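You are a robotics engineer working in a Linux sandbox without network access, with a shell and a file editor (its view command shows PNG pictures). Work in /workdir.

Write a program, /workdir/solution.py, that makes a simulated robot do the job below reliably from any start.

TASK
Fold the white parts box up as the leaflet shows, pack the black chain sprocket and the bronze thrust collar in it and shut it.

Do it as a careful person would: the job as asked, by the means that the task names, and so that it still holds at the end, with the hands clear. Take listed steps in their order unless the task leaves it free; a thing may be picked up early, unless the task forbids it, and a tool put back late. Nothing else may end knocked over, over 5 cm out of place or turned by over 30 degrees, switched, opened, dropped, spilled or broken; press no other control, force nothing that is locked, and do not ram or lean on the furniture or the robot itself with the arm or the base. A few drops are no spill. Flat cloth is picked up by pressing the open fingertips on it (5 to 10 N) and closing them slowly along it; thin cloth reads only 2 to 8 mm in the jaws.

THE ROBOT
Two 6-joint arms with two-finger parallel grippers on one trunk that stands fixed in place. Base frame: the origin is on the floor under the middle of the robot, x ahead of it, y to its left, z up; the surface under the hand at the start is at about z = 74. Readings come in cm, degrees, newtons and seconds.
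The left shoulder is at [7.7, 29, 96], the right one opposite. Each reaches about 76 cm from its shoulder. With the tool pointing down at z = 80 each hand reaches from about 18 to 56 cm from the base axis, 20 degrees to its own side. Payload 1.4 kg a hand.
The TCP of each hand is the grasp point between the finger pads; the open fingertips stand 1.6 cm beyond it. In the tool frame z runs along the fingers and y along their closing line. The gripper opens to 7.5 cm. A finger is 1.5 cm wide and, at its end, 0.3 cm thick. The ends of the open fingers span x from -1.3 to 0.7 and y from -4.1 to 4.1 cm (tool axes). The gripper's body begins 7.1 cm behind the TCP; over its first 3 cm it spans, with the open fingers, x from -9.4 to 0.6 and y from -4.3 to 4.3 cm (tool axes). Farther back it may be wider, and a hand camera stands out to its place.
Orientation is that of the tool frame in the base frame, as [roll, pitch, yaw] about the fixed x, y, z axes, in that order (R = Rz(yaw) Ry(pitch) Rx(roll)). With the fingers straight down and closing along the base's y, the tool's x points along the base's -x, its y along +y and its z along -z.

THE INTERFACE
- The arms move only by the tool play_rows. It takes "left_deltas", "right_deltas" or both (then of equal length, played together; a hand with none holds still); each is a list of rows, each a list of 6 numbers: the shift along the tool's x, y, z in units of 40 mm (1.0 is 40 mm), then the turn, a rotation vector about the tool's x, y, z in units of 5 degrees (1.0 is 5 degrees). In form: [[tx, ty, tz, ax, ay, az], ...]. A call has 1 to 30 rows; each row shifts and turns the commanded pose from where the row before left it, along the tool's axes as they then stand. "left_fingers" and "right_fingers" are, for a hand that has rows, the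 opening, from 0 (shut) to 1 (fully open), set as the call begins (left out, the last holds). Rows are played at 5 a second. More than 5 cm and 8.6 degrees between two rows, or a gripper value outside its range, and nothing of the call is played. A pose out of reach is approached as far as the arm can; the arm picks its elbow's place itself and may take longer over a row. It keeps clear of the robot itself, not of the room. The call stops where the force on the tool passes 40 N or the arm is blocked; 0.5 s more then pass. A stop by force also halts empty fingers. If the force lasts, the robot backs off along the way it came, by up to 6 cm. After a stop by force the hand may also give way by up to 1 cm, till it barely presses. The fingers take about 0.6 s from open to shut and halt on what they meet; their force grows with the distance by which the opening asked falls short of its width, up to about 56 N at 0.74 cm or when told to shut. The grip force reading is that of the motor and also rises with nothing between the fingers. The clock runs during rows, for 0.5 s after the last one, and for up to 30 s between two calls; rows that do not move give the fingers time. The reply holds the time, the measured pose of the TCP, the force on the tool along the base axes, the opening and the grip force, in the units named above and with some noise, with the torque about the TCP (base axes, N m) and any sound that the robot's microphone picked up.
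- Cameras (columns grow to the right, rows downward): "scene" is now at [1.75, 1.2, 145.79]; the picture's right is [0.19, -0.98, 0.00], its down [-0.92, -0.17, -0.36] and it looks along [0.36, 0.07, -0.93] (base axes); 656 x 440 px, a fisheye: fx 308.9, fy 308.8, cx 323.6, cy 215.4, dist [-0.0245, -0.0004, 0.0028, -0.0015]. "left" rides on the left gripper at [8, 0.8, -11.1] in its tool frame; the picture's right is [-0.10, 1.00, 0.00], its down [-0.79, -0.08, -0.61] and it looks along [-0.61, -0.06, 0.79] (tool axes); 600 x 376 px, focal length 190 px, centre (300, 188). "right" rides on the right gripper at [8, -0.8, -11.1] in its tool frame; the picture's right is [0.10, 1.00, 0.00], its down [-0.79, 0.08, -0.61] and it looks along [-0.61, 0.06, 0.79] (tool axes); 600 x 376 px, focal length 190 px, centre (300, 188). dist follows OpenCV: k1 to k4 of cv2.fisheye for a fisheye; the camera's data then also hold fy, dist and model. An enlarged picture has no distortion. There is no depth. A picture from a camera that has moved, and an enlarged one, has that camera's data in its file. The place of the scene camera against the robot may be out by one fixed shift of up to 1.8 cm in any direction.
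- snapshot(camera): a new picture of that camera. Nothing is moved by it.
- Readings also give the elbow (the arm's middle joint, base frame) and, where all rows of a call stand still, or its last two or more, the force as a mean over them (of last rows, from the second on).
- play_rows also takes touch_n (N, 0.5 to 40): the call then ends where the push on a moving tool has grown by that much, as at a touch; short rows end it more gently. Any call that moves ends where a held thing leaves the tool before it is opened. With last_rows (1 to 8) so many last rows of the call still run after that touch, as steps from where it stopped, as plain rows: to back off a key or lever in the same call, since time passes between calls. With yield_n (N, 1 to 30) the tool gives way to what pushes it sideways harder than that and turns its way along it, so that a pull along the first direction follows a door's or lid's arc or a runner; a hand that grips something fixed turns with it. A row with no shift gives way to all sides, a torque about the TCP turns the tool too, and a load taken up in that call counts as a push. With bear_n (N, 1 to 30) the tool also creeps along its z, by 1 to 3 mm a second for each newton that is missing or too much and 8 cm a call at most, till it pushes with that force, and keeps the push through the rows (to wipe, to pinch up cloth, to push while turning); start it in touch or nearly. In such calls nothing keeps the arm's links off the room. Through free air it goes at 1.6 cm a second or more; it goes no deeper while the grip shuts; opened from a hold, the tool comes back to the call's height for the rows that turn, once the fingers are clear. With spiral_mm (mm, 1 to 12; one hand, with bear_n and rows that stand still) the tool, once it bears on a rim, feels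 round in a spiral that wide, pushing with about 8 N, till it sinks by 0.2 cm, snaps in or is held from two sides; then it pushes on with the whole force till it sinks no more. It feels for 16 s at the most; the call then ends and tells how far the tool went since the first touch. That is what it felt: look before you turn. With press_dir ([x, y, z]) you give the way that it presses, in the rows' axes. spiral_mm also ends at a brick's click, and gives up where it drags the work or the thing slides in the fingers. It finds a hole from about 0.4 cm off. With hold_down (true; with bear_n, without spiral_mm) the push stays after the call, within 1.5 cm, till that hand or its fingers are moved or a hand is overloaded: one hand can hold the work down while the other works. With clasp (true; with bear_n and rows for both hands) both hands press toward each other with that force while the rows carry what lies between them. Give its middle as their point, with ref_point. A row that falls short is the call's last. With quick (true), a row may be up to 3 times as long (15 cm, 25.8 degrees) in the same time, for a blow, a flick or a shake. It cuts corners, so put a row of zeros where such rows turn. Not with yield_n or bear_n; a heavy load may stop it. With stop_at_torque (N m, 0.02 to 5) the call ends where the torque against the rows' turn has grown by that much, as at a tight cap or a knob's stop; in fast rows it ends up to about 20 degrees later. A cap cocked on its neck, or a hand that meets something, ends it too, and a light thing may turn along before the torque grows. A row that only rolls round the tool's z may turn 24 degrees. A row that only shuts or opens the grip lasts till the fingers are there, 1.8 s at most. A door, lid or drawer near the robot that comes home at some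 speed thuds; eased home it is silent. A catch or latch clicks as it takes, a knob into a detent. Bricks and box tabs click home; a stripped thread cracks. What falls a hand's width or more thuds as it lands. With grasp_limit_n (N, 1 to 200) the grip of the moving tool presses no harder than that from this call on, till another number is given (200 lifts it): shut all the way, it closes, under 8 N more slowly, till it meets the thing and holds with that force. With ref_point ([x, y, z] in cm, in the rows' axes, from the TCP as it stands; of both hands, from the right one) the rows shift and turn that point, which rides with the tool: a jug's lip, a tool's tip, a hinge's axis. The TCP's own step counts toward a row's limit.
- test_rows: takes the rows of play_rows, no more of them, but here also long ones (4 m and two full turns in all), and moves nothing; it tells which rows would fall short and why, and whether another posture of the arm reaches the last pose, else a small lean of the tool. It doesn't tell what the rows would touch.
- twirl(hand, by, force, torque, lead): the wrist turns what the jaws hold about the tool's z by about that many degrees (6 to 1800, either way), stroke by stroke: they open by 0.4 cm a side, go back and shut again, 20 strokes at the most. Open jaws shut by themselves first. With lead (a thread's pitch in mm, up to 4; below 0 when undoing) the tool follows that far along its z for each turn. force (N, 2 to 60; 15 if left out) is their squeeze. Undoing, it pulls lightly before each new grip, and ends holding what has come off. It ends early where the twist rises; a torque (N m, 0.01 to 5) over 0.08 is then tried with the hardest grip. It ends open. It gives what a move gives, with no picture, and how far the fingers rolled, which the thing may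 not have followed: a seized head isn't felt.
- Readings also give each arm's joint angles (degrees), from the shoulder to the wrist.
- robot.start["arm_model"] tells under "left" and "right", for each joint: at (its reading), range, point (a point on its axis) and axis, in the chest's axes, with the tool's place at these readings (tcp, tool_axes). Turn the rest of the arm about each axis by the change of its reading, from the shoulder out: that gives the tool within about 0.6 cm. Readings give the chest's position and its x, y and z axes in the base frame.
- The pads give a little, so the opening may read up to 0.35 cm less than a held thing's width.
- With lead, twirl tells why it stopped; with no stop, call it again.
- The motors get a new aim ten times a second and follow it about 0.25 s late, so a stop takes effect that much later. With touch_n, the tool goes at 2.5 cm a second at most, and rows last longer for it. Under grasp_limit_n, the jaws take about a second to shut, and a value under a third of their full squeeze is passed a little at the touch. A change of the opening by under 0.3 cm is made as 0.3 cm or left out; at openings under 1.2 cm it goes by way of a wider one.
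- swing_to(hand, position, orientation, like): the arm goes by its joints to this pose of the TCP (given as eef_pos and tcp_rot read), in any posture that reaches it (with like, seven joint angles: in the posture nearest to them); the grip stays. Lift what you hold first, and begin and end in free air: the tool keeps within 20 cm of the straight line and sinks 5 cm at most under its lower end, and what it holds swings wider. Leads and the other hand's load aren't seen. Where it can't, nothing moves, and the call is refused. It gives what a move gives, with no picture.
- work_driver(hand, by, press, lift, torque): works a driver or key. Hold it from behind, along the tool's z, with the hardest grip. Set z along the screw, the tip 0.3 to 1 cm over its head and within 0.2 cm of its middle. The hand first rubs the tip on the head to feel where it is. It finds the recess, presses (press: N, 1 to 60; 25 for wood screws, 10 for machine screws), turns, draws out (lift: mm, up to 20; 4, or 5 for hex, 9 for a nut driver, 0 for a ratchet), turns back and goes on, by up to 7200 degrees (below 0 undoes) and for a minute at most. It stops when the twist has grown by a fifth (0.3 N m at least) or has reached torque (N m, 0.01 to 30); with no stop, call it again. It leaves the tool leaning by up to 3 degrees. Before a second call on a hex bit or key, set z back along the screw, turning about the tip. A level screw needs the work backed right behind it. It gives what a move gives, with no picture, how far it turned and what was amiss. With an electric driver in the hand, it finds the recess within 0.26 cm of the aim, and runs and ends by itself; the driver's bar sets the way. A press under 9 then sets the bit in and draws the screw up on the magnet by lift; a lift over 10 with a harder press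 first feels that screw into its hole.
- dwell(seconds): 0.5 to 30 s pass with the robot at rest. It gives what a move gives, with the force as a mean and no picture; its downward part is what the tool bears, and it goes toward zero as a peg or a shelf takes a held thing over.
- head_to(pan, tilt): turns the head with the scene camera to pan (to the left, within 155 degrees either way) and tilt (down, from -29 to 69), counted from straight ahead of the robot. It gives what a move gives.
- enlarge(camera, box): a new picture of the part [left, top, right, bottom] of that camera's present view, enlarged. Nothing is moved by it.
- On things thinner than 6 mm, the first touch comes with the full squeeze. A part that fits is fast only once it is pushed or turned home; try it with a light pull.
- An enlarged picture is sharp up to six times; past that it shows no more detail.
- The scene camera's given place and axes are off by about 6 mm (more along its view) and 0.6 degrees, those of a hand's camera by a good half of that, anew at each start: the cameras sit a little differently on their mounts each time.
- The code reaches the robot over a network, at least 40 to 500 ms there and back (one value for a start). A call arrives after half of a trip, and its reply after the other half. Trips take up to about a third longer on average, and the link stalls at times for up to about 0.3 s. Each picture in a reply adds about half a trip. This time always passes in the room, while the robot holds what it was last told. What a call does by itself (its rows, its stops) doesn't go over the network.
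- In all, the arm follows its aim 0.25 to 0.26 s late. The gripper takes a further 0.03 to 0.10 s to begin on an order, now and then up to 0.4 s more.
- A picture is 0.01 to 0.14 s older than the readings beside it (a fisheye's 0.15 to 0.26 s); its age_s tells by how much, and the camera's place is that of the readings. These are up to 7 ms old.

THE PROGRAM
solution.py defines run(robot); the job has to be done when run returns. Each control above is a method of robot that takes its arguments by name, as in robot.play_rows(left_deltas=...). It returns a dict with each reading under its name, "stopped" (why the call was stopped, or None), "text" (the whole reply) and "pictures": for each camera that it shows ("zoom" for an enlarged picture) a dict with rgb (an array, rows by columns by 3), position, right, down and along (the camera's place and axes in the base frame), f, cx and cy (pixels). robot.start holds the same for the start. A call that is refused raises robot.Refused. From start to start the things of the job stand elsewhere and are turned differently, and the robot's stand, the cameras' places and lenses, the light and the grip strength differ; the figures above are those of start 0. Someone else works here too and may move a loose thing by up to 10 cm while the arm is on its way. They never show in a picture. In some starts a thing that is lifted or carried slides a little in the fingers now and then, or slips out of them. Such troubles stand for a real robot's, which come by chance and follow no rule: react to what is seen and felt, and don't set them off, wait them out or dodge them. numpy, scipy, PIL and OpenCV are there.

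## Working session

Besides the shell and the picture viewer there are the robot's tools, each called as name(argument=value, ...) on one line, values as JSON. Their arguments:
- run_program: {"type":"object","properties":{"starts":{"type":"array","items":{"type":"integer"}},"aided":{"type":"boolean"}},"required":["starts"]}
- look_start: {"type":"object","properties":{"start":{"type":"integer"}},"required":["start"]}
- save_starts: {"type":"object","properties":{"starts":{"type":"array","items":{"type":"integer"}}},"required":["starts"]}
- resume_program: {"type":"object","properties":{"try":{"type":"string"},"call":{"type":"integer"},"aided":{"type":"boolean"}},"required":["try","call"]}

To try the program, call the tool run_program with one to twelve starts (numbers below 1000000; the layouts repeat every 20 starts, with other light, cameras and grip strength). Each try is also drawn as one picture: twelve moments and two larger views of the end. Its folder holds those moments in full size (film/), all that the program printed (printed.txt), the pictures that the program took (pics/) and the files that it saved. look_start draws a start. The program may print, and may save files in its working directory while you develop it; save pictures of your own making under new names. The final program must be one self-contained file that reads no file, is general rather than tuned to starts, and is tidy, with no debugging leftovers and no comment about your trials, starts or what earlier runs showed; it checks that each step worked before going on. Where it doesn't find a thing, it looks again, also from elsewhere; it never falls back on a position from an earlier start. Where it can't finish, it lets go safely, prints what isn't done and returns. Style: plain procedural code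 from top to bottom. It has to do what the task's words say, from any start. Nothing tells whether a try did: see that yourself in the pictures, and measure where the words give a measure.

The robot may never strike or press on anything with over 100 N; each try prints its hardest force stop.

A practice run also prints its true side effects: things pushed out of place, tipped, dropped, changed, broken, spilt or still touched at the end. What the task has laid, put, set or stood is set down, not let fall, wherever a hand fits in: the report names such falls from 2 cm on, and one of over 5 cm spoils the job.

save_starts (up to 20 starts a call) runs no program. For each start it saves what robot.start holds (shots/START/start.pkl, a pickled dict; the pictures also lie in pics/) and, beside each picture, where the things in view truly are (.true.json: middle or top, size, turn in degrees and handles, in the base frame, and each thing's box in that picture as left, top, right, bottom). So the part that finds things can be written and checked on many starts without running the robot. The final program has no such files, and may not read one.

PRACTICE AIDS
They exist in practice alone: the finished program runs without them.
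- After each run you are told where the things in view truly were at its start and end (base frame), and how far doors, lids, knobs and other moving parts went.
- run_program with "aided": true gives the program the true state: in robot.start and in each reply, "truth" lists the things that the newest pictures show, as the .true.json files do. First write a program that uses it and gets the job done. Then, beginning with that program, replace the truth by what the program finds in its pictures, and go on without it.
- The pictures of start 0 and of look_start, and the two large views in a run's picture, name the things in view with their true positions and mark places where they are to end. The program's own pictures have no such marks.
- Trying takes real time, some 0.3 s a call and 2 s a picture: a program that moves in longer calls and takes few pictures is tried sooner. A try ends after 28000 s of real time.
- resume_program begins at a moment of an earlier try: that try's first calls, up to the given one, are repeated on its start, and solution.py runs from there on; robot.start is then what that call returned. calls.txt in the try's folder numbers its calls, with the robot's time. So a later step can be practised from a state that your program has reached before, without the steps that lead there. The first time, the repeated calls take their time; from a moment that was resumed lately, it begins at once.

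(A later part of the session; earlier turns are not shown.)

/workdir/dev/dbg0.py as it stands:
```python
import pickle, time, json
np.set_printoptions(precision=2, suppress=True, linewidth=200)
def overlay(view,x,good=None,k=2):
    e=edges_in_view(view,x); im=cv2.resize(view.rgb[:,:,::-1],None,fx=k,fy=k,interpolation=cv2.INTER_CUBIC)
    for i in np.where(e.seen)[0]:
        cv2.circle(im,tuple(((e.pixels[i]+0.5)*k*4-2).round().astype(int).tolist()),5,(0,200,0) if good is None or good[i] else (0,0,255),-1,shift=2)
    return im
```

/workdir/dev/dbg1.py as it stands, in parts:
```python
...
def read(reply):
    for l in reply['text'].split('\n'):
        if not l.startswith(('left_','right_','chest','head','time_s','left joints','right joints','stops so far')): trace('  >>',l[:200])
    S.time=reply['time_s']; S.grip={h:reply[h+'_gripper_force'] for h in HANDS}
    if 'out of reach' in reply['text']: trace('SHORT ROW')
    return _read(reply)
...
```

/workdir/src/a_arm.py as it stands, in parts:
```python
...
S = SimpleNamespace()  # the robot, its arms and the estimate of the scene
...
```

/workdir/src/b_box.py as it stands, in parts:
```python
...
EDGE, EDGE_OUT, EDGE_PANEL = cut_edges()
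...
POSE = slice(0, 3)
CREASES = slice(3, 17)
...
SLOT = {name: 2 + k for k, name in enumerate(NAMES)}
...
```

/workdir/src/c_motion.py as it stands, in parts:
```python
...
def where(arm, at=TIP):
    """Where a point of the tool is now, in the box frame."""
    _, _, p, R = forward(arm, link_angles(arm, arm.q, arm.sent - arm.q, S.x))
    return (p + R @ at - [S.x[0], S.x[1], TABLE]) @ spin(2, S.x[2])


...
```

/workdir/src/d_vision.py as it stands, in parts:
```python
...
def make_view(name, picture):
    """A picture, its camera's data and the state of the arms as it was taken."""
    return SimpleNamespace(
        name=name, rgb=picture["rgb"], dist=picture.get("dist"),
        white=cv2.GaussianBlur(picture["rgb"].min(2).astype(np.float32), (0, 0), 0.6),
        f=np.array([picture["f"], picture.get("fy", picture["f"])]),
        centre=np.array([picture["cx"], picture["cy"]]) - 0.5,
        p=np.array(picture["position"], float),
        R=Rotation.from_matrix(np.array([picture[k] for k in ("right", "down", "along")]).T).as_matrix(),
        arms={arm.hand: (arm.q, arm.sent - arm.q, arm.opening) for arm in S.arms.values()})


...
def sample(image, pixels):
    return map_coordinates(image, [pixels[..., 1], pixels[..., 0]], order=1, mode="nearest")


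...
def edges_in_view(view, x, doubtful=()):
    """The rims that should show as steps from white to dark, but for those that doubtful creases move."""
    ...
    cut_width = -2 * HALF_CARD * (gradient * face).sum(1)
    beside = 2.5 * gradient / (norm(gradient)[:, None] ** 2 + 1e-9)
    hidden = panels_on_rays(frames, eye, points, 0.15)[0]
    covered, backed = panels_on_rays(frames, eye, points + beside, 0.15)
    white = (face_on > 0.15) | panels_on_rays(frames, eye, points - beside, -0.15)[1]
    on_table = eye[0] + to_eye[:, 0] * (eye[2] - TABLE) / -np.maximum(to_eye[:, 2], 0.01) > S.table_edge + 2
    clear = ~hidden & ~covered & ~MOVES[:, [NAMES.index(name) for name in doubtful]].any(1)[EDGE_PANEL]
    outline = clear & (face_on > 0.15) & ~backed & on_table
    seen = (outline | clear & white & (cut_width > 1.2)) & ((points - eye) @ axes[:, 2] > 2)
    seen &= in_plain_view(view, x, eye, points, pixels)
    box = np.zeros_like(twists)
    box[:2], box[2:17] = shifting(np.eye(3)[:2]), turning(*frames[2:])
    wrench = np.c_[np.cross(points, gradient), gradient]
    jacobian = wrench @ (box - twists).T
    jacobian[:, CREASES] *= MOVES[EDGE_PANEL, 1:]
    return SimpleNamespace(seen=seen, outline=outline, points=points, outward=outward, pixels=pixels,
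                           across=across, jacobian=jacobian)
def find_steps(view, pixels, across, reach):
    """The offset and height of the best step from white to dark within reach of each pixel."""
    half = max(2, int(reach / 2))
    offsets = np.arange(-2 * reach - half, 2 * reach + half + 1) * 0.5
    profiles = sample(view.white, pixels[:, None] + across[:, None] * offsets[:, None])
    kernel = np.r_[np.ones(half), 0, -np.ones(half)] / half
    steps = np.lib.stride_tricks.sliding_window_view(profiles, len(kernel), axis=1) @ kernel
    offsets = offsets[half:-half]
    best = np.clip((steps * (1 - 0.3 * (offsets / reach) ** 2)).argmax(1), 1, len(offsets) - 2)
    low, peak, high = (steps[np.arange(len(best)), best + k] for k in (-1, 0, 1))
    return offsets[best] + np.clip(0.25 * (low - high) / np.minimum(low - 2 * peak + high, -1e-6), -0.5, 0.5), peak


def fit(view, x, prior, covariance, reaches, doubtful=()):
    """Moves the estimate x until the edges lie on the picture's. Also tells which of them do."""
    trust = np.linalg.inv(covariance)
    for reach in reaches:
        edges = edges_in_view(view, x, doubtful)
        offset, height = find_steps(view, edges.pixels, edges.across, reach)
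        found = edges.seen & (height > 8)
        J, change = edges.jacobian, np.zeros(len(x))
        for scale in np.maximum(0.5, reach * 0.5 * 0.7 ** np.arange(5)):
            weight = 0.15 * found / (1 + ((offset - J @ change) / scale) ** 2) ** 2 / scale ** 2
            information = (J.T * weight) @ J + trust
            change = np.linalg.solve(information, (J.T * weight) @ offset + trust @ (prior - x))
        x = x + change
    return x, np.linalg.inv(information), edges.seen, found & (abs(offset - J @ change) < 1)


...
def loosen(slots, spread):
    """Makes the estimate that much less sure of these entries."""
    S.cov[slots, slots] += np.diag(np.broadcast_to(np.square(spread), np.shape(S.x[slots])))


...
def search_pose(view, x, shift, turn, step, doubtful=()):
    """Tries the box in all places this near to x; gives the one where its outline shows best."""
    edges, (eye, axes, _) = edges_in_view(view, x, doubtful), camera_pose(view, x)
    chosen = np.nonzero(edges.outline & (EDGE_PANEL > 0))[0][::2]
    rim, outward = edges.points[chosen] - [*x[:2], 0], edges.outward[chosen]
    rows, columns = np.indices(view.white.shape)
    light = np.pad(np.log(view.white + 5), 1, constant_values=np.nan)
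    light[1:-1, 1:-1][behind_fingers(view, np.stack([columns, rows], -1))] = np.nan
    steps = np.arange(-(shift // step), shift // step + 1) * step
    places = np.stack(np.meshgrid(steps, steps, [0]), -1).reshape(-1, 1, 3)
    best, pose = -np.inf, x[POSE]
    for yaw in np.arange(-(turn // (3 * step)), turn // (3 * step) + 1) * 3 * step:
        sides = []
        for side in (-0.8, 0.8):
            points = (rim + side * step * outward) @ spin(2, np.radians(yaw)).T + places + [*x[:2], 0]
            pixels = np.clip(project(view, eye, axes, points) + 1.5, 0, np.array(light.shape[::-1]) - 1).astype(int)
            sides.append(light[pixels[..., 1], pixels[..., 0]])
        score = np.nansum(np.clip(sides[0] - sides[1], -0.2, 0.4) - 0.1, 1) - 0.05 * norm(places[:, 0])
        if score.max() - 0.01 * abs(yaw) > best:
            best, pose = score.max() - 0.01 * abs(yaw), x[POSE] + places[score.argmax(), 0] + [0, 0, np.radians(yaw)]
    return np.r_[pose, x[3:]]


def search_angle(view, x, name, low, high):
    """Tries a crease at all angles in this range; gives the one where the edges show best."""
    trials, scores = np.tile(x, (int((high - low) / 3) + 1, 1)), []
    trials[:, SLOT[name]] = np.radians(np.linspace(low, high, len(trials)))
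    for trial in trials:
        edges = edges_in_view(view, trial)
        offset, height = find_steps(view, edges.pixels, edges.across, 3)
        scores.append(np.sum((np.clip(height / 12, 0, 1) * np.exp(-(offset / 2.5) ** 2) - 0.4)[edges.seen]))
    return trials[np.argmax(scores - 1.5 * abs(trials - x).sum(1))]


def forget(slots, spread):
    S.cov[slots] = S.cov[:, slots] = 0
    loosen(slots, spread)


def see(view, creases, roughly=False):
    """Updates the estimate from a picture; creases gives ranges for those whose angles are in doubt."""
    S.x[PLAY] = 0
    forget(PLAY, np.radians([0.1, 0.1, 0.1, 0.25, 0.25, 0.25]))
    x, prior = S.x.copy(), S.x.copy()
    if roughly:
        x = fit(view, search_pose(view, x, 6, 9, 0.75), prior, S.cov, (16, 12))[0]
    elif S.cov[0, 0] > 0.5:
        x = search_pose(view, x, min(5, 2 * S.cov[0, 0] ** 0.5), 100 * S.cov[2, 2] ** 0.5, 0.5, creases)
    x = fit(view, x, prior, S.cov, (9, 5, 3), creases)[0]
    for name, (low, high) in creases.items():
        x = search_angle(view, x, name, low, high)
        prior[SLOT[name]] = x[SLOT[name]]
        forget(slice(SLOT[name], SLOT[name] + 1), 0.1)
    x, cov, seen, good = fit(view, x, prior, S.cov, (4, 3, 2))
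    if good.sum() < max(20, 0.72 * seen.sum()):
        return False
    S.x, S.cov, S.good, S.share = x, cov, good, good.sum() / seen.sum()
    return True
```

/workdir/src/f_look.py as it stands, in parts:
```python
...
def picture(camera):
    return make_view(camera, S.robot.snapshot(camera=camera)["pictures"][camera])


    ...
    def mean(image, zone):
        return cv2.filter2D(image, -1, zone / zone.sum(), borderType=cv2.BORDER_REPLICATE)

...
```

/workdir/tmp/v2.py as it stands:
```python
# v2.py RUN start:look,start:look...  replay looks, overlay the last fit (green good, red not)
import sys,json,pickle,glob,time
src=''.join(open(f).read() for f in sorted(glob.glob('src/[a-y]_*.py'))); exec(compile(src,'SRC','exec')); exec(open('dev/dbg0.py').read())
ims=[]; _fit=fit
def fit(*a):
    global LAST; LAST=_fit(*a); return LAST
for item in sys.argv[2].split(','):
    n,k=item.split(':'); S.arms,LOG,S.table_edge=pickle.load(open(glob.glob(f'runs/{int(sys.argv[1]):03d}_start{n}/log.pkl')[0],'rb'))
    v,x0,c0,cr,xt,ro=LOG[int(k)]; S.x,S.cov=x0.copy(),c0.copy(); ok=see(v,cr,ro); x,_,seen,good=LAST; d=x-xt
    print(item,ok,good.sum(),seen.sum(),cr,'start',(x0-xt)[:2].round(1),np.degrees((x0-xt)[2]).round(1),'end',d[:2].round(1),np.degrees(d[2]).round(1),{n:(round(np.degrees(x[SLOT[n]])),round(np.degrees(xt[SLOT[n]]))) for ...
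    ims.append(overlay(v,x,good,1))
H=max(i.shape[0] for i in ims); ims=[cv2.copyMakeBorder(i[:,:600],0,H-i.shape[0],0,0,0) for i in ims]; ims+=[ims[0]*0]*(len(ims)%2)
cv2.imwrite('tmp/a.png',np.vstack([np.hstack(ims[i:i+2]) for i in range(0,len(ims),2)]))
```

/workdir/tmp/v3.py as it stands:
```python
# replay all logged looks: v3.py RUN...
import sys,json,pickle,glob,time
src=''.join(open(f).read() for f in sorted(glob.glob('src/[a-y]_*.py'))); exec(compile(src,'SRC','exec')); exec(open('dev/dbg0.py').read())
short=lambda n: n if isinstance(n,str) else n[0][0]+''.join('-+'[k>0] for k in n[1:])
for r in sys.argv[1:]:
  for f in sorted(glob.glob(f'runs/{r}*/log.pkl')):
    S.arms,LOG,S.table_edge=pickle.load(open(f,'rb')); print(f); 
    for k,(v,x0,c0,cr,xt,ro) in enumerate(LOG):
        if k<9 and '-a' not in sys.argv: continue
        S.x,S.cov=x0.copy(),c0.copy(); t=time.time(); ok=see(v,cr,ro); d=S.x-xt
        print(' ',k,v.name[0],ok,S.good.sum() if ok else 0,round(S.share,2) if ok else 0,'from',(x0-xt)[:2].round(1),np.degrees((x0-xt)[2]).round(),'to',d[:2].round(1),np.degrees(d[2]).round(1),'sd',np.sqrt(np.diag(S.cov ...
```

View /workdir/tmp/a.png

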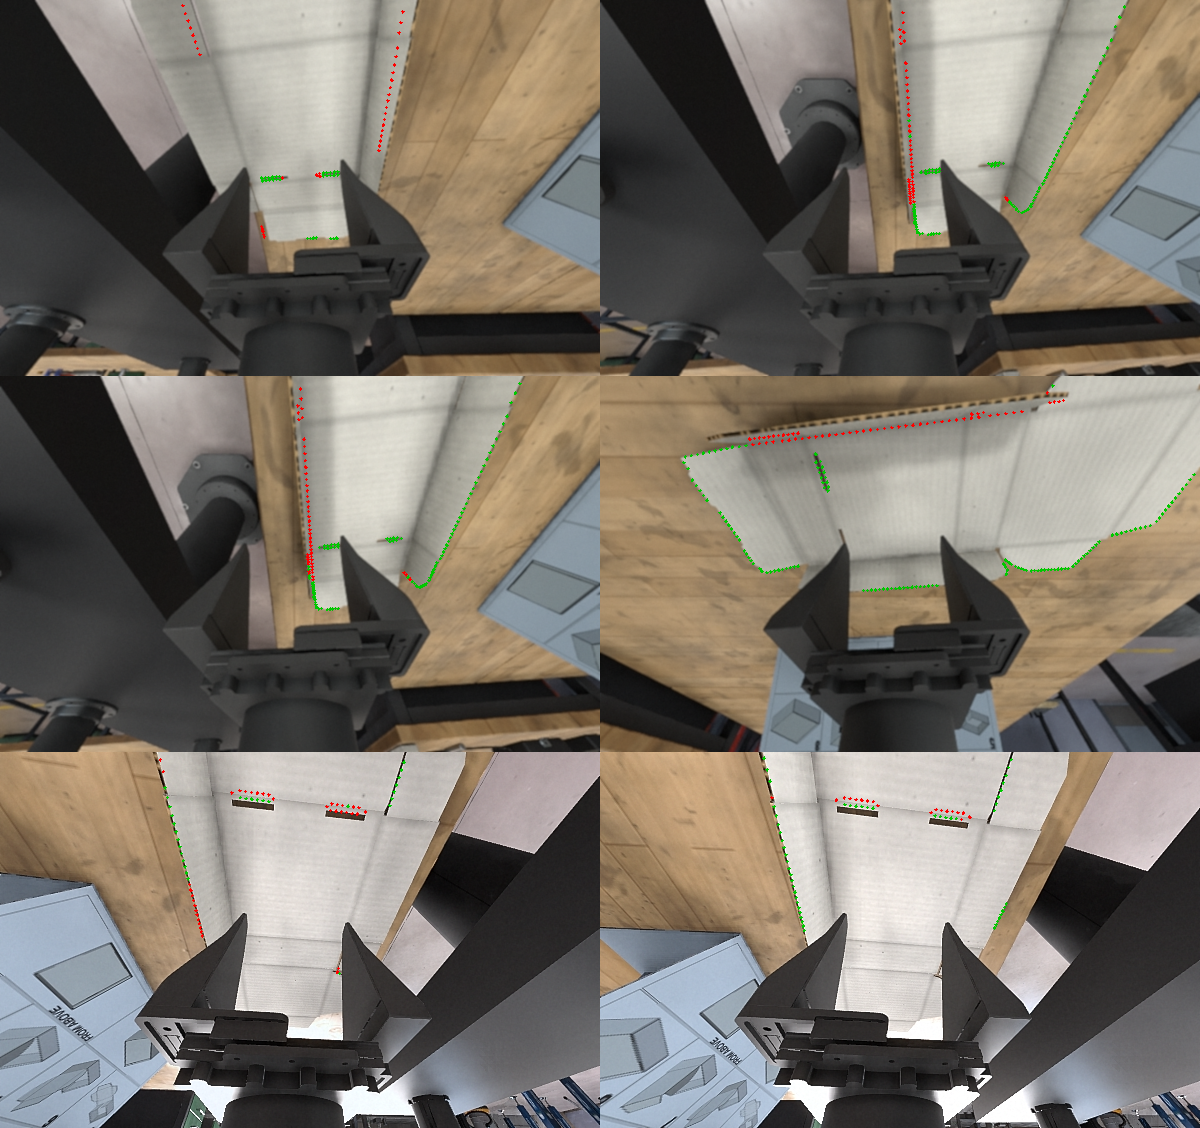

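```bash
cd /workdir && python3 - <<'E'
p='src/d_vision.py'; s=open(p).read()
s=s.replace('''        found = edges.seen & (height > 8)
''','''        found = edges.seen & (height > view.step * min(reach, 6) / 6)
''')
s=s.replace('''    return SimpleNamespace(
        name=name, rgb=picture["rgb"], dist=picture.get("dist"),
        white=cv2.GaussianBlur(picture["rgb"].min(2).astype(np.float32), (0, 0), 0.6),
''','''    return SimpleNamespace(
        name=name, rgb=picture["rgb"], dist=picture.get("dist"),
        white=cv2.GaussianBlur(picture["rgb"].min(2).astype(np.float32), (0, 0), 0.6),
''')
s=s.replace("found = edges.seen & (height > view.step * min(reach, 6) / 6)","found = edges.seen & (height > max(8, 0.3 * np.percentile(np.r_[0, height[edges.seen]], 80)))")
a=s.index('def search_angle'); b=s.index('def forget')
s=s[:a]+'''def search_angle(view, x, name, low, high):
    """Tries a crease at all angles in this range; gives the one where the edges show best."""
    trials, heights = np.tile(x, (int((high - low) / 3) + 1, 1)), []
    trials[:, SLOT[name]] = np.radians(np.linspace(low, high, len(trials)))
    for trial in trials:
        edges = edges_in_view(view, trial)
        offset, height = find_steps(view, edges.pixels[edges.seen], edges.across[edges.seen], 3)
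        heights.append(height * np.exp(-(offset / 2.5) ** 2))
    full = 0.7 * np.percentile(np.concatenate(heights + [[15]]), 90)
    scores = [np.sum(np.clip(height / full, 0, 1) - 0.4) for height in heights]
    return trials[np.argmax(scores - 1.5 * abs(trials - x).sum(1))]


'''+s[b:]
s=s.replace('''    x, prior = S.x.copy(), S.x.copy()
    if roughly:''','''    loosen(CREASES, 0.03 * (S.x[CREASES] > 0.1))
    x, prior = S.x.copy(), S.x.copy()
    if roughly:''')
s=s.replace("if good.sum() < max(20, 0.72 * seen.sum()):","if good.sum() < max(25, 0.75 * seen.sum()):")
open(p,'w').write(s)
p='tmp/v3.py'; s=open(p).read()
s=s.replace("ok=see(v,cr,ro); d=S.x-xt","ok=see(v,cr,ro); second=not ok\n        if second: loosen(POSE,[1.2,1.2,.06]); ok=see(v,cr,ro)\n        d=S.x-xt\n        if ok and not second and S.share>.9 and abs(d[CREASES]).max()<.04 and '-v' not in sys.argv: continue\n        print('  2nd' if second else '',end='')")
open(p,'w').write(s)
E
python3 tmp/v3.py 038 037 036 | sed 's/  */ /g; s/\[ /[/g; s/ \]/]/g' | cut -c1-150
```

```text
runs/038_start0/log.pkl
 2nd 20 l True 75 0.94 from [0. 0.1] 0.0 to [0.8 0.2] 0.1 sd [0.2 0.2] {} 0.4s
 2nd 28 l True 146 0.98 from [0.6 0.5] 0.0 to [0.5 0.2] 0.2 sd [0.2 0.2] {} 0.4s
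 33 s True 276 0.81 from [0.6 -0.1] 0.0 to [0.6 0.] 0.1 sd [0.1 0.1] {} 0.7s
 35 s True 277 0.82 from [0.6 -0.] 0.0 to [0.6 0.1] 0.2 sd [0.1 0.1] {} 0.8s
 37 s True 271 0.8 from [0.6 -0.] 0.0 to [0.6 0.1] 0.2 sd [0.1 0.1] {} 1.1s
runs/038_start18/log.pkl
 2nd 11 l False 0 0 from [2. -2.1] -0.0 to [2. -2.1] -0.5 sd [2.5 2.5] {} 0.5s
 2nd 16 l True 174 0.98 from [-3.6 -0.6] -1.0 to [0. 0.3] 0.3 sd [0.2 0.3] {} 1.1s
 2nd 17 l True 175 0.98 from [-3.5 -1.] -1.0 to [0. 0.1] -0.3 sd [0.2 0.2] {} 1.4s
 24 l True 164 0.89 from [-0.7 -0.2] 1.0 to [-0. 0.1] 0.3 sd [0.2 0.2] {} 0.7s
 33 l True 142 0.87 from [0.4 0.5] -1.0 to [0. 0.2] -0.3 sd [0.2 0.2] {} 0.9s
 36 l True 106 0.79 from [0.2 0.3] -0.0 to [0.1 0.3] -0.3 sd [0.1 0.2] {} 0.2s
 37 l True 132 0.87 from [0.2 0.2] -0.0 to [0.2 0.2] -0.3 sd [0.2 0.2] {} 0.8s
 38 l True 108 0.81 from [0.2 0.2] -0.0 to [0. 0.2] -0.5 sd [0.1 0.2] {} 0.1s
 2nd 39 l False 0 0 from [-0.8 -0.9] -19.0 to [-0.8 -0.9] -19.2 sd [2.5 2.5] {'s+': (82, 77)} 0.7s
 40 l True 110 0.85 from [0. 0.1] -0.0 to [-0. 0.2] -0.3 sd [0.1 0.1] {} 0.2s
 2nd 41 l False 0 0 from [0.1 -0.6] -23.0 to [0.1 -0.6] -23.3 sd [2.5 2.5] {} 0.7s
 42 l True 108 0.81 from [-0.1 0.2] -0.0 to [-0.1 0.2] -0.2 sd [0.1 0.1] {} 0.1s
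 44 l True 108 0.85 from [0. 0.2] -0.0 to [-0. 0.1] -0.4 sd [0.1 0.1] {} 0.1s
 2nd 45 l False 0 0 from [-0.1 -0.9] -23.0 to [-0.1 -0.9] -23.4 sd [2.5 2.5] {} 0.5s
 46 l True 109 0.84 from [-0.1 0.1] 0.0 to [-0.1 0.1] -0.0 sd [0.1 0.1] {} 0.1s
 2nd 47 l False 0 0 from [0.1 -1.] -16.0 to [0.1 -1.] -16.0 sd [2.5 2.5] {} 0.5s
 48 l True 107 0.83 from [-0.1 0.1] -0.0 to [-0. 0.1] -0.3 sd [0.1 0.1] {} 0.1s
 50 l True 109 0.84 from [-0.1 0.2] -0.0 to [-0.1 0.1] -0.4 sd [0.1 0.1] {} 0.1s
 2nd 51 l False 0 0 from [0.1 -0.9] -16.0 to [0.1 -0.9] -16.4 sd [2.5 2.5] {} 0.5s
 52 l True 110 0.85 from [-0.1 0.1] -0.0 to [-0.1 0.1] -0.3 sd [0.1 0.1] {} 0.1s
 2nd 53 l False 0 0 from [-0.2 -0.7] -16.0 to [-0.2 -0.7] -16.3 sd [2.5 2.5] {} 0.6s
 54 l True 109 0.83 from [-0. 0.1] -0.0 to [-0.1 0.1] -0.5 sd [0.1 0.1] {} 0.1s
 2nd 55 l False 0 0 from [0.1 -1.1] -16.0 to [0.1 -1.1] -16.4 sd [2.5 2.5] {} 0.6s
 56 l True 104 0.81 from [-0. 0.2] -0.0 to [-0. 0.1] -0.5 sd [0.1 0.1] {} 0.1s
 2nd 57 l False 0 0 from [-0.1 -0.9] -16.0 to [-0.1 -0.9] -16.5 sd [2.5 2.5] {} 0.7s
 58 l True 111 0.83 from [-0.1 0.1] -1.0 to [-0.1 0.1] -0.7 sd [0.1 0.1] {} 0.1s
 2nd 59 l False 0 0 from [0. -1.] -17.0 to [0. -1.] -16.7 sd [2.5 2.5] {} 0.6s
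 60 l True 111 0.85 from [-0. 0.] -1.0 to [-0.1 0.1] -0.7 sd [0.1 0.1] {} 0.1s
 2nd 61 l False 0 0 from [-0.1 -1.] -16.0 to [-0.1 -1.] -15.7 sd [2.5 2.5] {} 0.7s
 63 l True 108 0.84 from [-0. 0.1] -0.0 to [-0. 0.1] -0.0 sd [0.1 0.1] {} 0.1s
 2nd 64 l False 0 0 from [0.1 -1.] -16.0 to [0.1 -1.] -16.1 sd [2.5 2.5] {} 0.7s
 65 l True 107 0.82 from [-0.1 0.1] 0.0 to [-0.1 0.1] 0.0 sd [0.1 0.1] {} 0.2s
 2nd 66 l False 0 0 from [-0.1 -0.9] -16.0 to [-0.1 -0.9] -15.9 sd [2.5 2.5] {} 0.7s
 67 l True 108 0.82 from [-0.1 0.1] -0.0 to [-0.1 0.1] -0.1 sd [0.1 0.1] {} 0.1s
 2nd 68 l False 0 0 from [0.1 -1.2] -16.0 to [0.1 -1.2] -16.0 sd [2.5 2.5] {} 0.7s
 69 l True 107 0.82 from [-0.1 0.1] -0.0 to [-0.1 0.1] -0.1 sd [0.1 0.1] {} 0.2s
 2nd 70 l False 0 0 from [-0.1 -0.9] -16.0 to [-0.1 -0.9] -16.1 sd [2.5 2.5] {} 0.7s
 71 l True 110 0.83 from [-0.1 0.1] -0.0 to [-0.1 0.1] -0.4 sd [0.1 0.1] {} 0.2s
 2nd 72 l False 0 0 from [-0.1 -0.9] -16.0 to [-0.1 -0.9] -16.3 sd [2.5 2.5] {} 0.7s
 73 l True 111 0.84 from [-0. 0.1] -0.0 to [-0. 0.1] -0.4 sd [0.1 0.1] {} 0.1s
 2nd 74 l False 0 0 from [-0.1 -1.] -16.0 to [-0.1 -1.] -16.4 sd [2.5 2.5] {} 0.7s
runs/038_start3/log.pkl
 11 l True 151 0.86 from [-0.6 0.7] 1.0 to [-0.7 0.8] 1.1 sd [0.2 0.3] {} 0.1s
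 12 l True 126 0.77 from [-0.6 0.4] 1.0 to [-0.7 0.7] 1.0 sd [0.3 0.3] {} 0.3s
 13 l True 123 0.75 from [-0.5 -0.9] 1.0 to [-0.7 0.7] 1.0 sd [0.3 0.3] {} 0.5s
 15 l True 133 1.0 from [-0.6 0.8] 2.0 to [-0.8 1.] 1.7 sd [0.2 0.3] {'s+': (1, 3)} 0.5s
 20 l True 87 0.88 from [0.4 0.1] 2.0 to [-0.5 0.9] 1.0 sd [0.2 0.3] {} 0.6s
 2nd 27 l False 0 0 from [1.2 -5.7] -28.0 to [1.2 -5.7] -27.7 sd [2.5 2.5] {'s+': (83, 77)} 0.8s
 2nd 28 r True 75 1.0 from [0. 0.1] 0.0 to [-0.4 0.8] 1.2 sd [0.2 0.2] {} 0.4s
 2nd 29 r False 0 0 from [-0.1 -1.1] -19.0 to [-0.1 -1.1] -19.0 sd [2.5 2.5] {} 0.8s
 2nd 30 r False 0 0 from [-0.1 0.] 1.0 to [-0.1 0.] 0.6 sd [1.2 1.2] {} 0.4s
 2nd 31 r False 0 0 from [-0.3 -0.1] -20.0 to [-0.3 -0.1] -20.4 sd [2.5 2.5] {} 0.8s
 2nd 32 r False 0 0 from [-0.2 0.] 1.0 to [-0.2 0.] 0.7 sd [1.2 1.2] {} 0.4s
 2nd 33 r False 0 0 from [-0.4 -0.6] -14.0 to [-0.4 -0.6] -14.3 sd [2.5 2.5] {} 0.8s
 2nd 34 r False 0 0 from [-0.1 0.] 1.0 to [-0.1 0.] 0.9 sd [1.2 1.2] {} 0.4s
 2nd 35 r False 0 0 from [-0.3 -0.8] -15.0 to [-0.3 -0.8] -15.1 sd [2.5 2.5] {} 0.8s
 2nd 36 r False 0 0 from [-0.1 -0.] 1.0 to [-0.1 -0.] 0.7 sd [1.2 1.2] {} 0.4s
 2nd 37 r False 0 0 from [-0.3 -0.5] -14.0 to [-0.3 -0.5] -14.3 sd [2.5 2.5] {} 0.5s
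 2nd 40 r True 93 0.99 from [-0.1 1.] -14.0 to [-0.1 0.6] 0.5 sd [0.2 0.2] {} 0.5s
 2nd 41 r False 0 0 from [-0.1 0.] 1.0 to [-0.1 0.] 0.6 sd [1.2 1.2] {} 0.2s
 2nd 42 r False 0 0 from [-0.1 -0.2] -14.0 to [-0.1 -0.2] -14.4 sd [2.5 2.5] {} 0.5s
 2nd 43 r False 0 0 from [-0.2 0.] 1.0 to [-0.2 0.] 1.2 sd [1.2 1.2] {} 0.2s
 2nd 44 r False 0 0 from [-0.2 0.2] -15.0 to [-0.2 0.2] -14.8 sd [2.5 2.5] {} 0.7s
 2nd 45 r True 95 1.0 from [-0.2 0.] 1.0 to [-0. 0.6] 0.8 sd [0.2 0.2] {} 0.3s
 2nd 46 r False 0 0 from [-0.3 -0.3] -15.0 to [-0.3 -0.3] -15.2 sd [2.5 2.5] {} 0.7s
 2nd 47 r False 0 0 from [-0.2 0.] 1.0 to [-0.2 0.] 0.6 sd [1.2 1.2] {} 0.3s
 2nd 48 r False 0 0 from [-0.2 -0.] -15.0 to [-0.2 -0.] -15.4 sd [2.5 2.5] {} 0.7s
 2nd 49 r False 0 0 from [-0.1 0.] 0.0 to [-0.1 0.] 0.5 sd [1.2 1.2] {} 0.2s
 2nd 50 r False 0 0 from [-0.1 -0.2] -15.0 to [-0.1 -0.2] -14.5 sd [2.5 2.5] {} 0.4s
 52 r True 169 0.84 from [-0. 0.7] 1.0 to [0. 0.6] 1.2 sd [0.1 0.1] {} 0.1s
 2nd 53 r True 156 1.0 from [1. 0.9] -15.0 to [0.1 0.5] 1.0 sd [0.2 0.2] {} 0.5s
 54 r True 179 0.88 from [0.1 0.3] 1.0 to [0.1 0.4] 0.9 sd [0.1 0.1] {} 0.1s
 55 r True 107 0.76 from [1.2 0.3] -15.0 to [0.1 0.4] 0.8 sd [0.2 0.2] {} 0.2s
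runs/037_start0/log.pkl
runs/037_start18/log.pkl
 2nd 10 l False 0 0 from [1.9 -2.4] 0.0 to [1.9 -2.4] 0.5 sd [1.9 1.9] {} 0.4s
 2nd 11 l True 182 1.0 from [1. -2.7] 0.0 to [0.4 0.3] 0.3 sd [0.2 0.3] {} 0.2s
 20 l True 75 0.75 from [0.1 0.1] -0.0 to [0.1 0.4] -0.0 sd [0.2 0.2] {'s+': (68, 24)} 0.1s
 2nd 21 l False 0 0 from [2.8 -2.3] -0.0 to [2.8 -2.3] -0.2 sd [1.9 1.9] {} 0.3s
 2nd 23 l False 0 0 from [3.1 -2.5] -0.0 to [3.1 -2.5] -0.2 sd [1.9 1.9] {} 0.5s
 25 l True 76 0.75 from [0.1 0.1] -0.0 to [0.1 0.2] -0.2 sd [0.2 0.2] {'s+': (68, 24)} 0.1s
 2nd 26 l False 0 0 from [3. -2.6] -0.0 to [3. -2.6] -0.1 sd [1.9 1.9] {} 0.3s
 2nd 28 l False 0 0 from [3. -2.7] -0.0 to [3. -2.7] -0.3 sd [1.9 1.9] {} 0.4s
runs/037_start3/log.pkl
runs/037_start6/log.pkl
runs/036_start0/log.pkl
runs/036_start14/log.pkl
runs/036_start18/log.pkl
runs/036_start3/log.pkl
runs/036_start6/log.pkl
```

```bash
cd /workdir && python3 tmp/v2.py 38 18:36,18:38,3:12,0:33,3:30,18:11
```

```text
18:36 True 106 135 {} start [0.2 0.3] -0.4 end [0.1 0.3] -0.3 {}
18:38 True 108 133 {} start [0.2 0.2] -0.2 end [0.  0.2] -0.5 {}
3:12 True 126 164 {'inner': (0, np.float64(45.0))} start [-0.6  0.4] 1.1 end [-0.7  0.7] 1.0 {}
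0:33 True 276 339 {('ear', 1, -1): (0, 115)} start [ 0.6 -0.1] 0.4 end [0.6 0. ] 0.1 {}
3:30 False 41 82 {} start [-0.1  0. ] 0.6 end [-0.1  0. ] 0.7 {}
18:11 False 51 112 {} start [ 2.  -2.1] -0.5 end [ 0.9 -2.5] -0.3 {}
```

View /workdir/tmp/a.png

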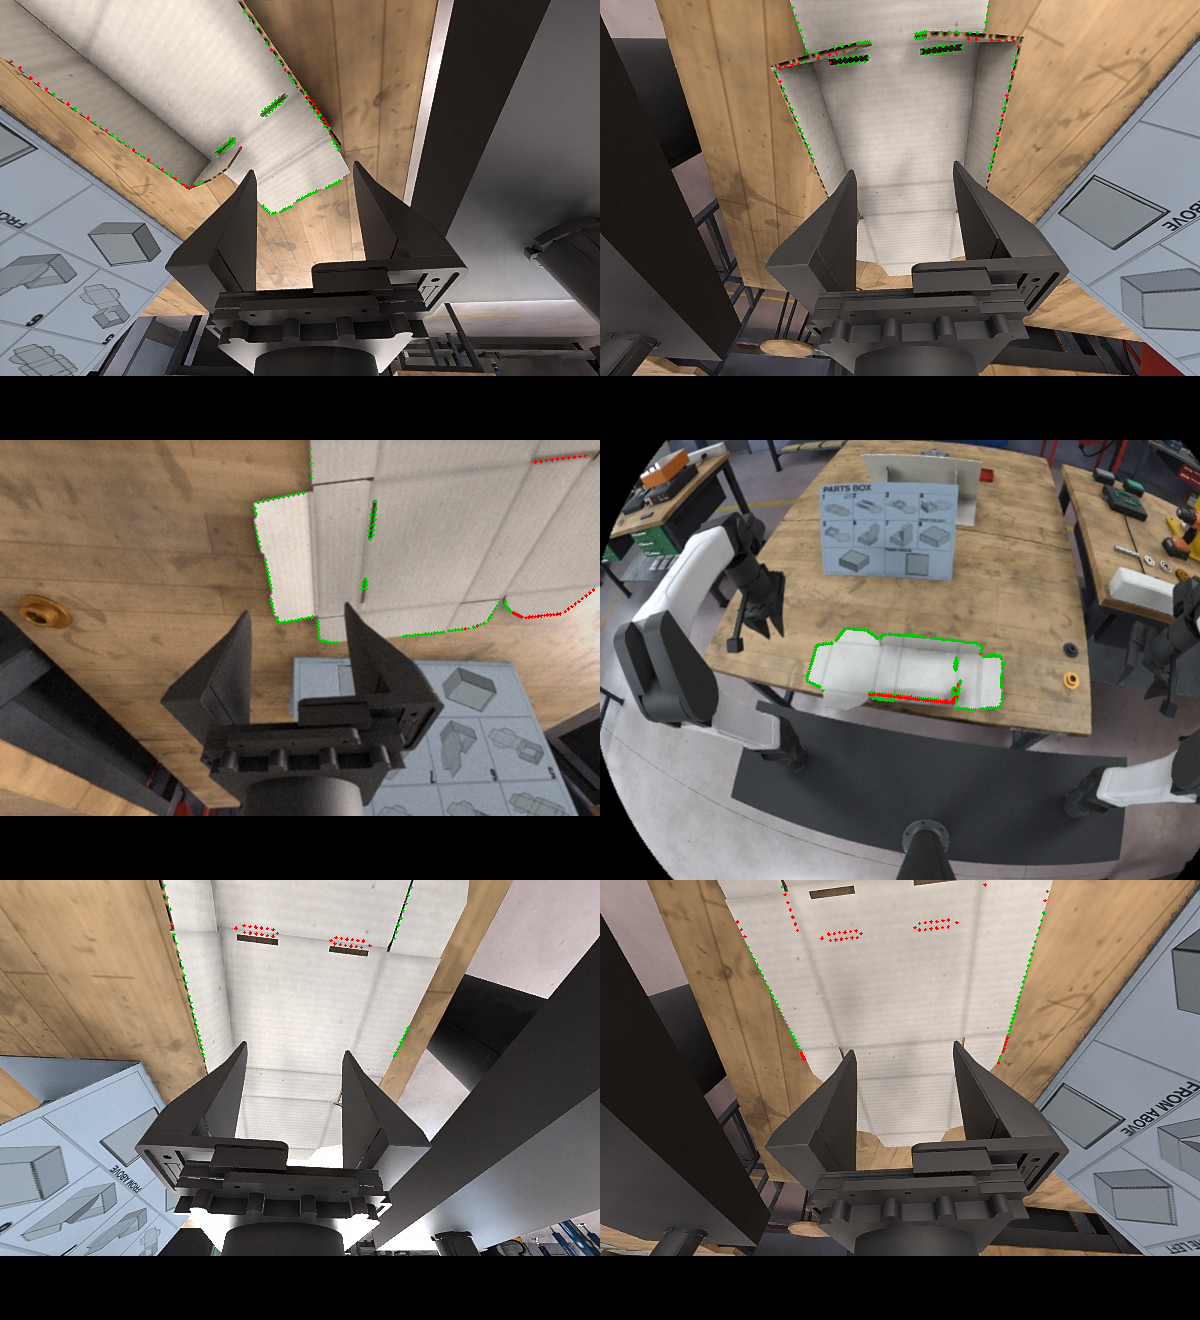

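```bash
cd /workdir && python3 - <<'E'
p='src/d_vision.py'; s=open(p).read()
s=s.replace('''    profiles = sample(view.white, pixels[:, None] + across[:, None] * offsets[:, None])
''','''    line, along = pixels[:, None] + across[:, None] * offsets[:, None], across[:, None, ::-1] * [1, -1]
    profiles = np.mean([sample(view.white, line + k * along) for k in (-2, 0, 2)], 0)
''')
s=s.replace("(cut_width > 1.2)","(cut_width > 1.5)")
s=s.replace('''    chosen = np.nonzero(edges.outline & (EDGE_PANEL > 0))[0][::2]
    rim, outward = edges.points[chosen] - [*x[:2], 0], edges.outward[chosen]''','''    chosen = np.nonzero(edges.outline & ((EDGE_PANEL > 0) | (step < 0.6)))[0][::2]
    rim = edges.points[chosen] - [*x[:2], 0]
    outward = edges.outward[chosen] * np.where(EDGE_PANEL[chosen] > 0, 0.8 * step, 0.24)[:, None]''')
s=s.replace('''        for side in (-0.8, 0.8):
            points = (rim + side * step * outward)''','''        for side in (-1.3, 1):
            points = (rim + side * outward)''')
s=s.replace("0.75 * seen.sum()","0.68 * seen.sum()")
open(p,'w').write(s)
p='tmp/v3.py'; s=open(p).read()
s=s.replace("if k<9 and '-a' not in sys.argv: continue","if k<9 and '-a' not in sys.argv or abs((x0-xt)[2])>.2: continue").replace("S.share>.9","S.share>.85")
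open(p,'w').write(s)
E
python3 tmp/v3.py 038 037 036 -a | sed 's/  */ /g; s/\[ /[/g; s/ \]/]/g' | cut -c1-150
```

```text
runs/038_start0/log.pkl
 2nd 20 l True 75 1.0 from [0. 0.1] 0.0 to [0.8 0.2] 0.0 sd [0.2 0.2] {} 0.3s
 28 l True 139 0.71 from [0.6 0.5] 0.0 to [0.6 0.3] 0.1 sd [0.2 0.2] {'s-': (89, 83)} 0.1s
runs/038_start18/log.pkl
 2nd 16 l True 174 0.98 from [-3.6 -0.6] -1.0 to [0. 0.3] 0.3 sd [0.2 0.3] {} 1.1s
 2nd 17 l True 175 0.98 from [-3.5 -1.] -1.0 to [0. 0.1] -0.3 sd [0.2 0.2] {} 1.0s
 36 l True 108 0.8 from [0.2 0.3] -0.0 to [0.1 0.3] -0.3 sd [0.1 0.2] {} 0.1s
 42 l True 111 0.83 from [-0.1 0.2] -0.0 to [-0.1 0.2] -0.2 sd [0.1 0.1] {} 0.1s
 56 l True 109 0.84 from [-0. 0.2] -0.0 to [-0. 0.1] -0.5 sd [0.1 0.1] {} 0.1s
 65 l True 110 0.85 from [-0.1 0.1] 0.0 to [-0.1 0.1] 0.0 sd [0.1 0.1] {} 0.2s
runs/038_start3/log.pkl
 7 r True 158 0.74 from [-0.3 0.6] 2.0 to [-0.4 0.5] 1.7 sd [0.3 0.3] {} 0.1s
 8 r True 92 0.82 from [-0.4 0.5] 2.0 to [-0.4 0.5] 1.6 sd [0.2 0.3] {} 0.1s
 11 l True 149 0.85 from [-0.6 0.7] 1.0 to [-0.7 0.8] 1.1 sd [0.2 0.3] {} 0.1s
 12 l True 128 0.78 from [-0.6 0.4] 1.0 to [-0.7 0.7] 1.0 sd [0.3 0.3] {} 0.3s
 13 l True 125 0.76 from [-0.5 -0.9] 1.0 to [-0.7 0.7] 1.0 sd [0.3 0.3] {} 0.3s
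 15 l True 129 0.97 from [-0.6 0.8] 2.0 to [-0.8 1.] 1.7 sd [0.2 0.3] {'s+': (1, 3)} 0.3s
 2nd 28 r True 67 1.0 from [0. 0.1] 0.0 to [-0.4 0.8] 1.2 sd [0.2 0.2] {} 0.2s
 2nd 30 r True 75 1.0 from [-0.1 0.] 1.0 to [-0.1 0.7] 0.8 sd [0.2 0.2] {} 0.3s
 2nd 32 r True 86 1.0 from [-0.2 0.] 1.0 to [-0.1 0.7] 1.0 sd [0.2 0.2] {} 0.3s
 2nd 34 r True 85 1.0 from [-0.1 0.] 1.0 to [-0. 0.6] 1.0 sd [0.2 0.2] {} 0.3s
 2nd 36 r True 85 1.0 from [-0.1 -0.] 1.0 to [-0. 0.7] 0.9 sd [0.2 0.2] {} 0.3s
 2nd 41 r True 85 1.0 from [-0.1 0.] 1.0 to [0. 0.7] 0.6 sd [0.2 0.2] {} 0.3s
 2nd 43 r True 87 1.0 from [-0.2 0.] 1.0 to [0. 0.7] 1.2 sd [0.2 0.2] {} 0.4s
 2nd 45 r True 86 1.0 from [-0.2 0.] 1.0 to [-0. 0.6] 0.8 sd [0.2 0.2] {} 0.4s
 2nd 47 r True 85 1.0 from [-0.2 0.] 1.0 to [-0. 0.6] 0.7 sd [0.2 0.2] {} 0.4s
 2nd 49 r True 85 1.0 from [-0.1 0.] 0.0 to [0. 0.6] 0.5 sd [0.2 0.2] {} 0.3s
 52 r True 170 0.85 from [-0. 0.7] 1.0 to [0. 0.6] 1.2 sd [0.1 0.1] {} 0.1s
runs/037_start0/log.pkl
runs/037_start18/log.pkl
 2nd 11 l True 182 1.0 from [1. -2.7] 0.0 to [0.4 0.3] 0.3 sd [0.2 0.3] {} 0.3s
 20 l True 75 0.75 from [0.1 0.1] -0.0 to [0.1 0.4] -0.0 sd [0.2 0.2] {'s+': (68, 24)} 0.1s
 2nd 21 l True 72 1.0 from [2.8 -2.3] -0.0 to [0.1 0.3] -0.2 sd [0.2 0.3] {} 0.4s
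 2nd 23 l False 0 0 from [3.1 -2.5] -0.0 to [3.1 -2.5] -0.2 sd [1.9 1.9] {} 0.4s
 25 l True 76 0.75 from [0.1 0.1] -0.0 to [0.1 0.2] -0.2 sd [0.2 0.2] {'s+': (68, 24)} 0.1s
 2nd 26 l False 0 0 from [3. -2.6] -0.0 to [3. -2.6] -0.1 sd [1.9 1.9] {} 0.4s
 2nd 28 l False 0 0 from [3. -2.7] -0.0 to [3. -2.7] -0.3 sd [1.9 1.9] {} 0.4s
runs/037_start3/log.pkl
 7 r True 162 0.74 from [-0.4 0.5] 2.0 to [-0.4 0.5] 1.5 sd [0.3 0.3] {} 0.1s
 8 r True 94 0.81 from [-0.4 0.5] 1.0 to [-0.4 0.5] 1.5 sd [0.2 0.3] {} 0.1s
runs/037_start6/log.pkl
runs/036_start0/log.pkl
runs/036_start14/log.pkl
runs/036_start18/log.pkl
runs/036_start3/log.pkl
 7 r True 160 0.74 from [-0.5 0.6] 2.0 to [-0.5 0.5] 1.6 sd [0.3 0.3] {} 0.1s
 8 r True 94 0.81 from [-0.5 0.6] 2.0 to [-0.5 0.6] 1.6 sd [0.3 0.3] {} 0.1s
runs/036_start6/log.pkl
```

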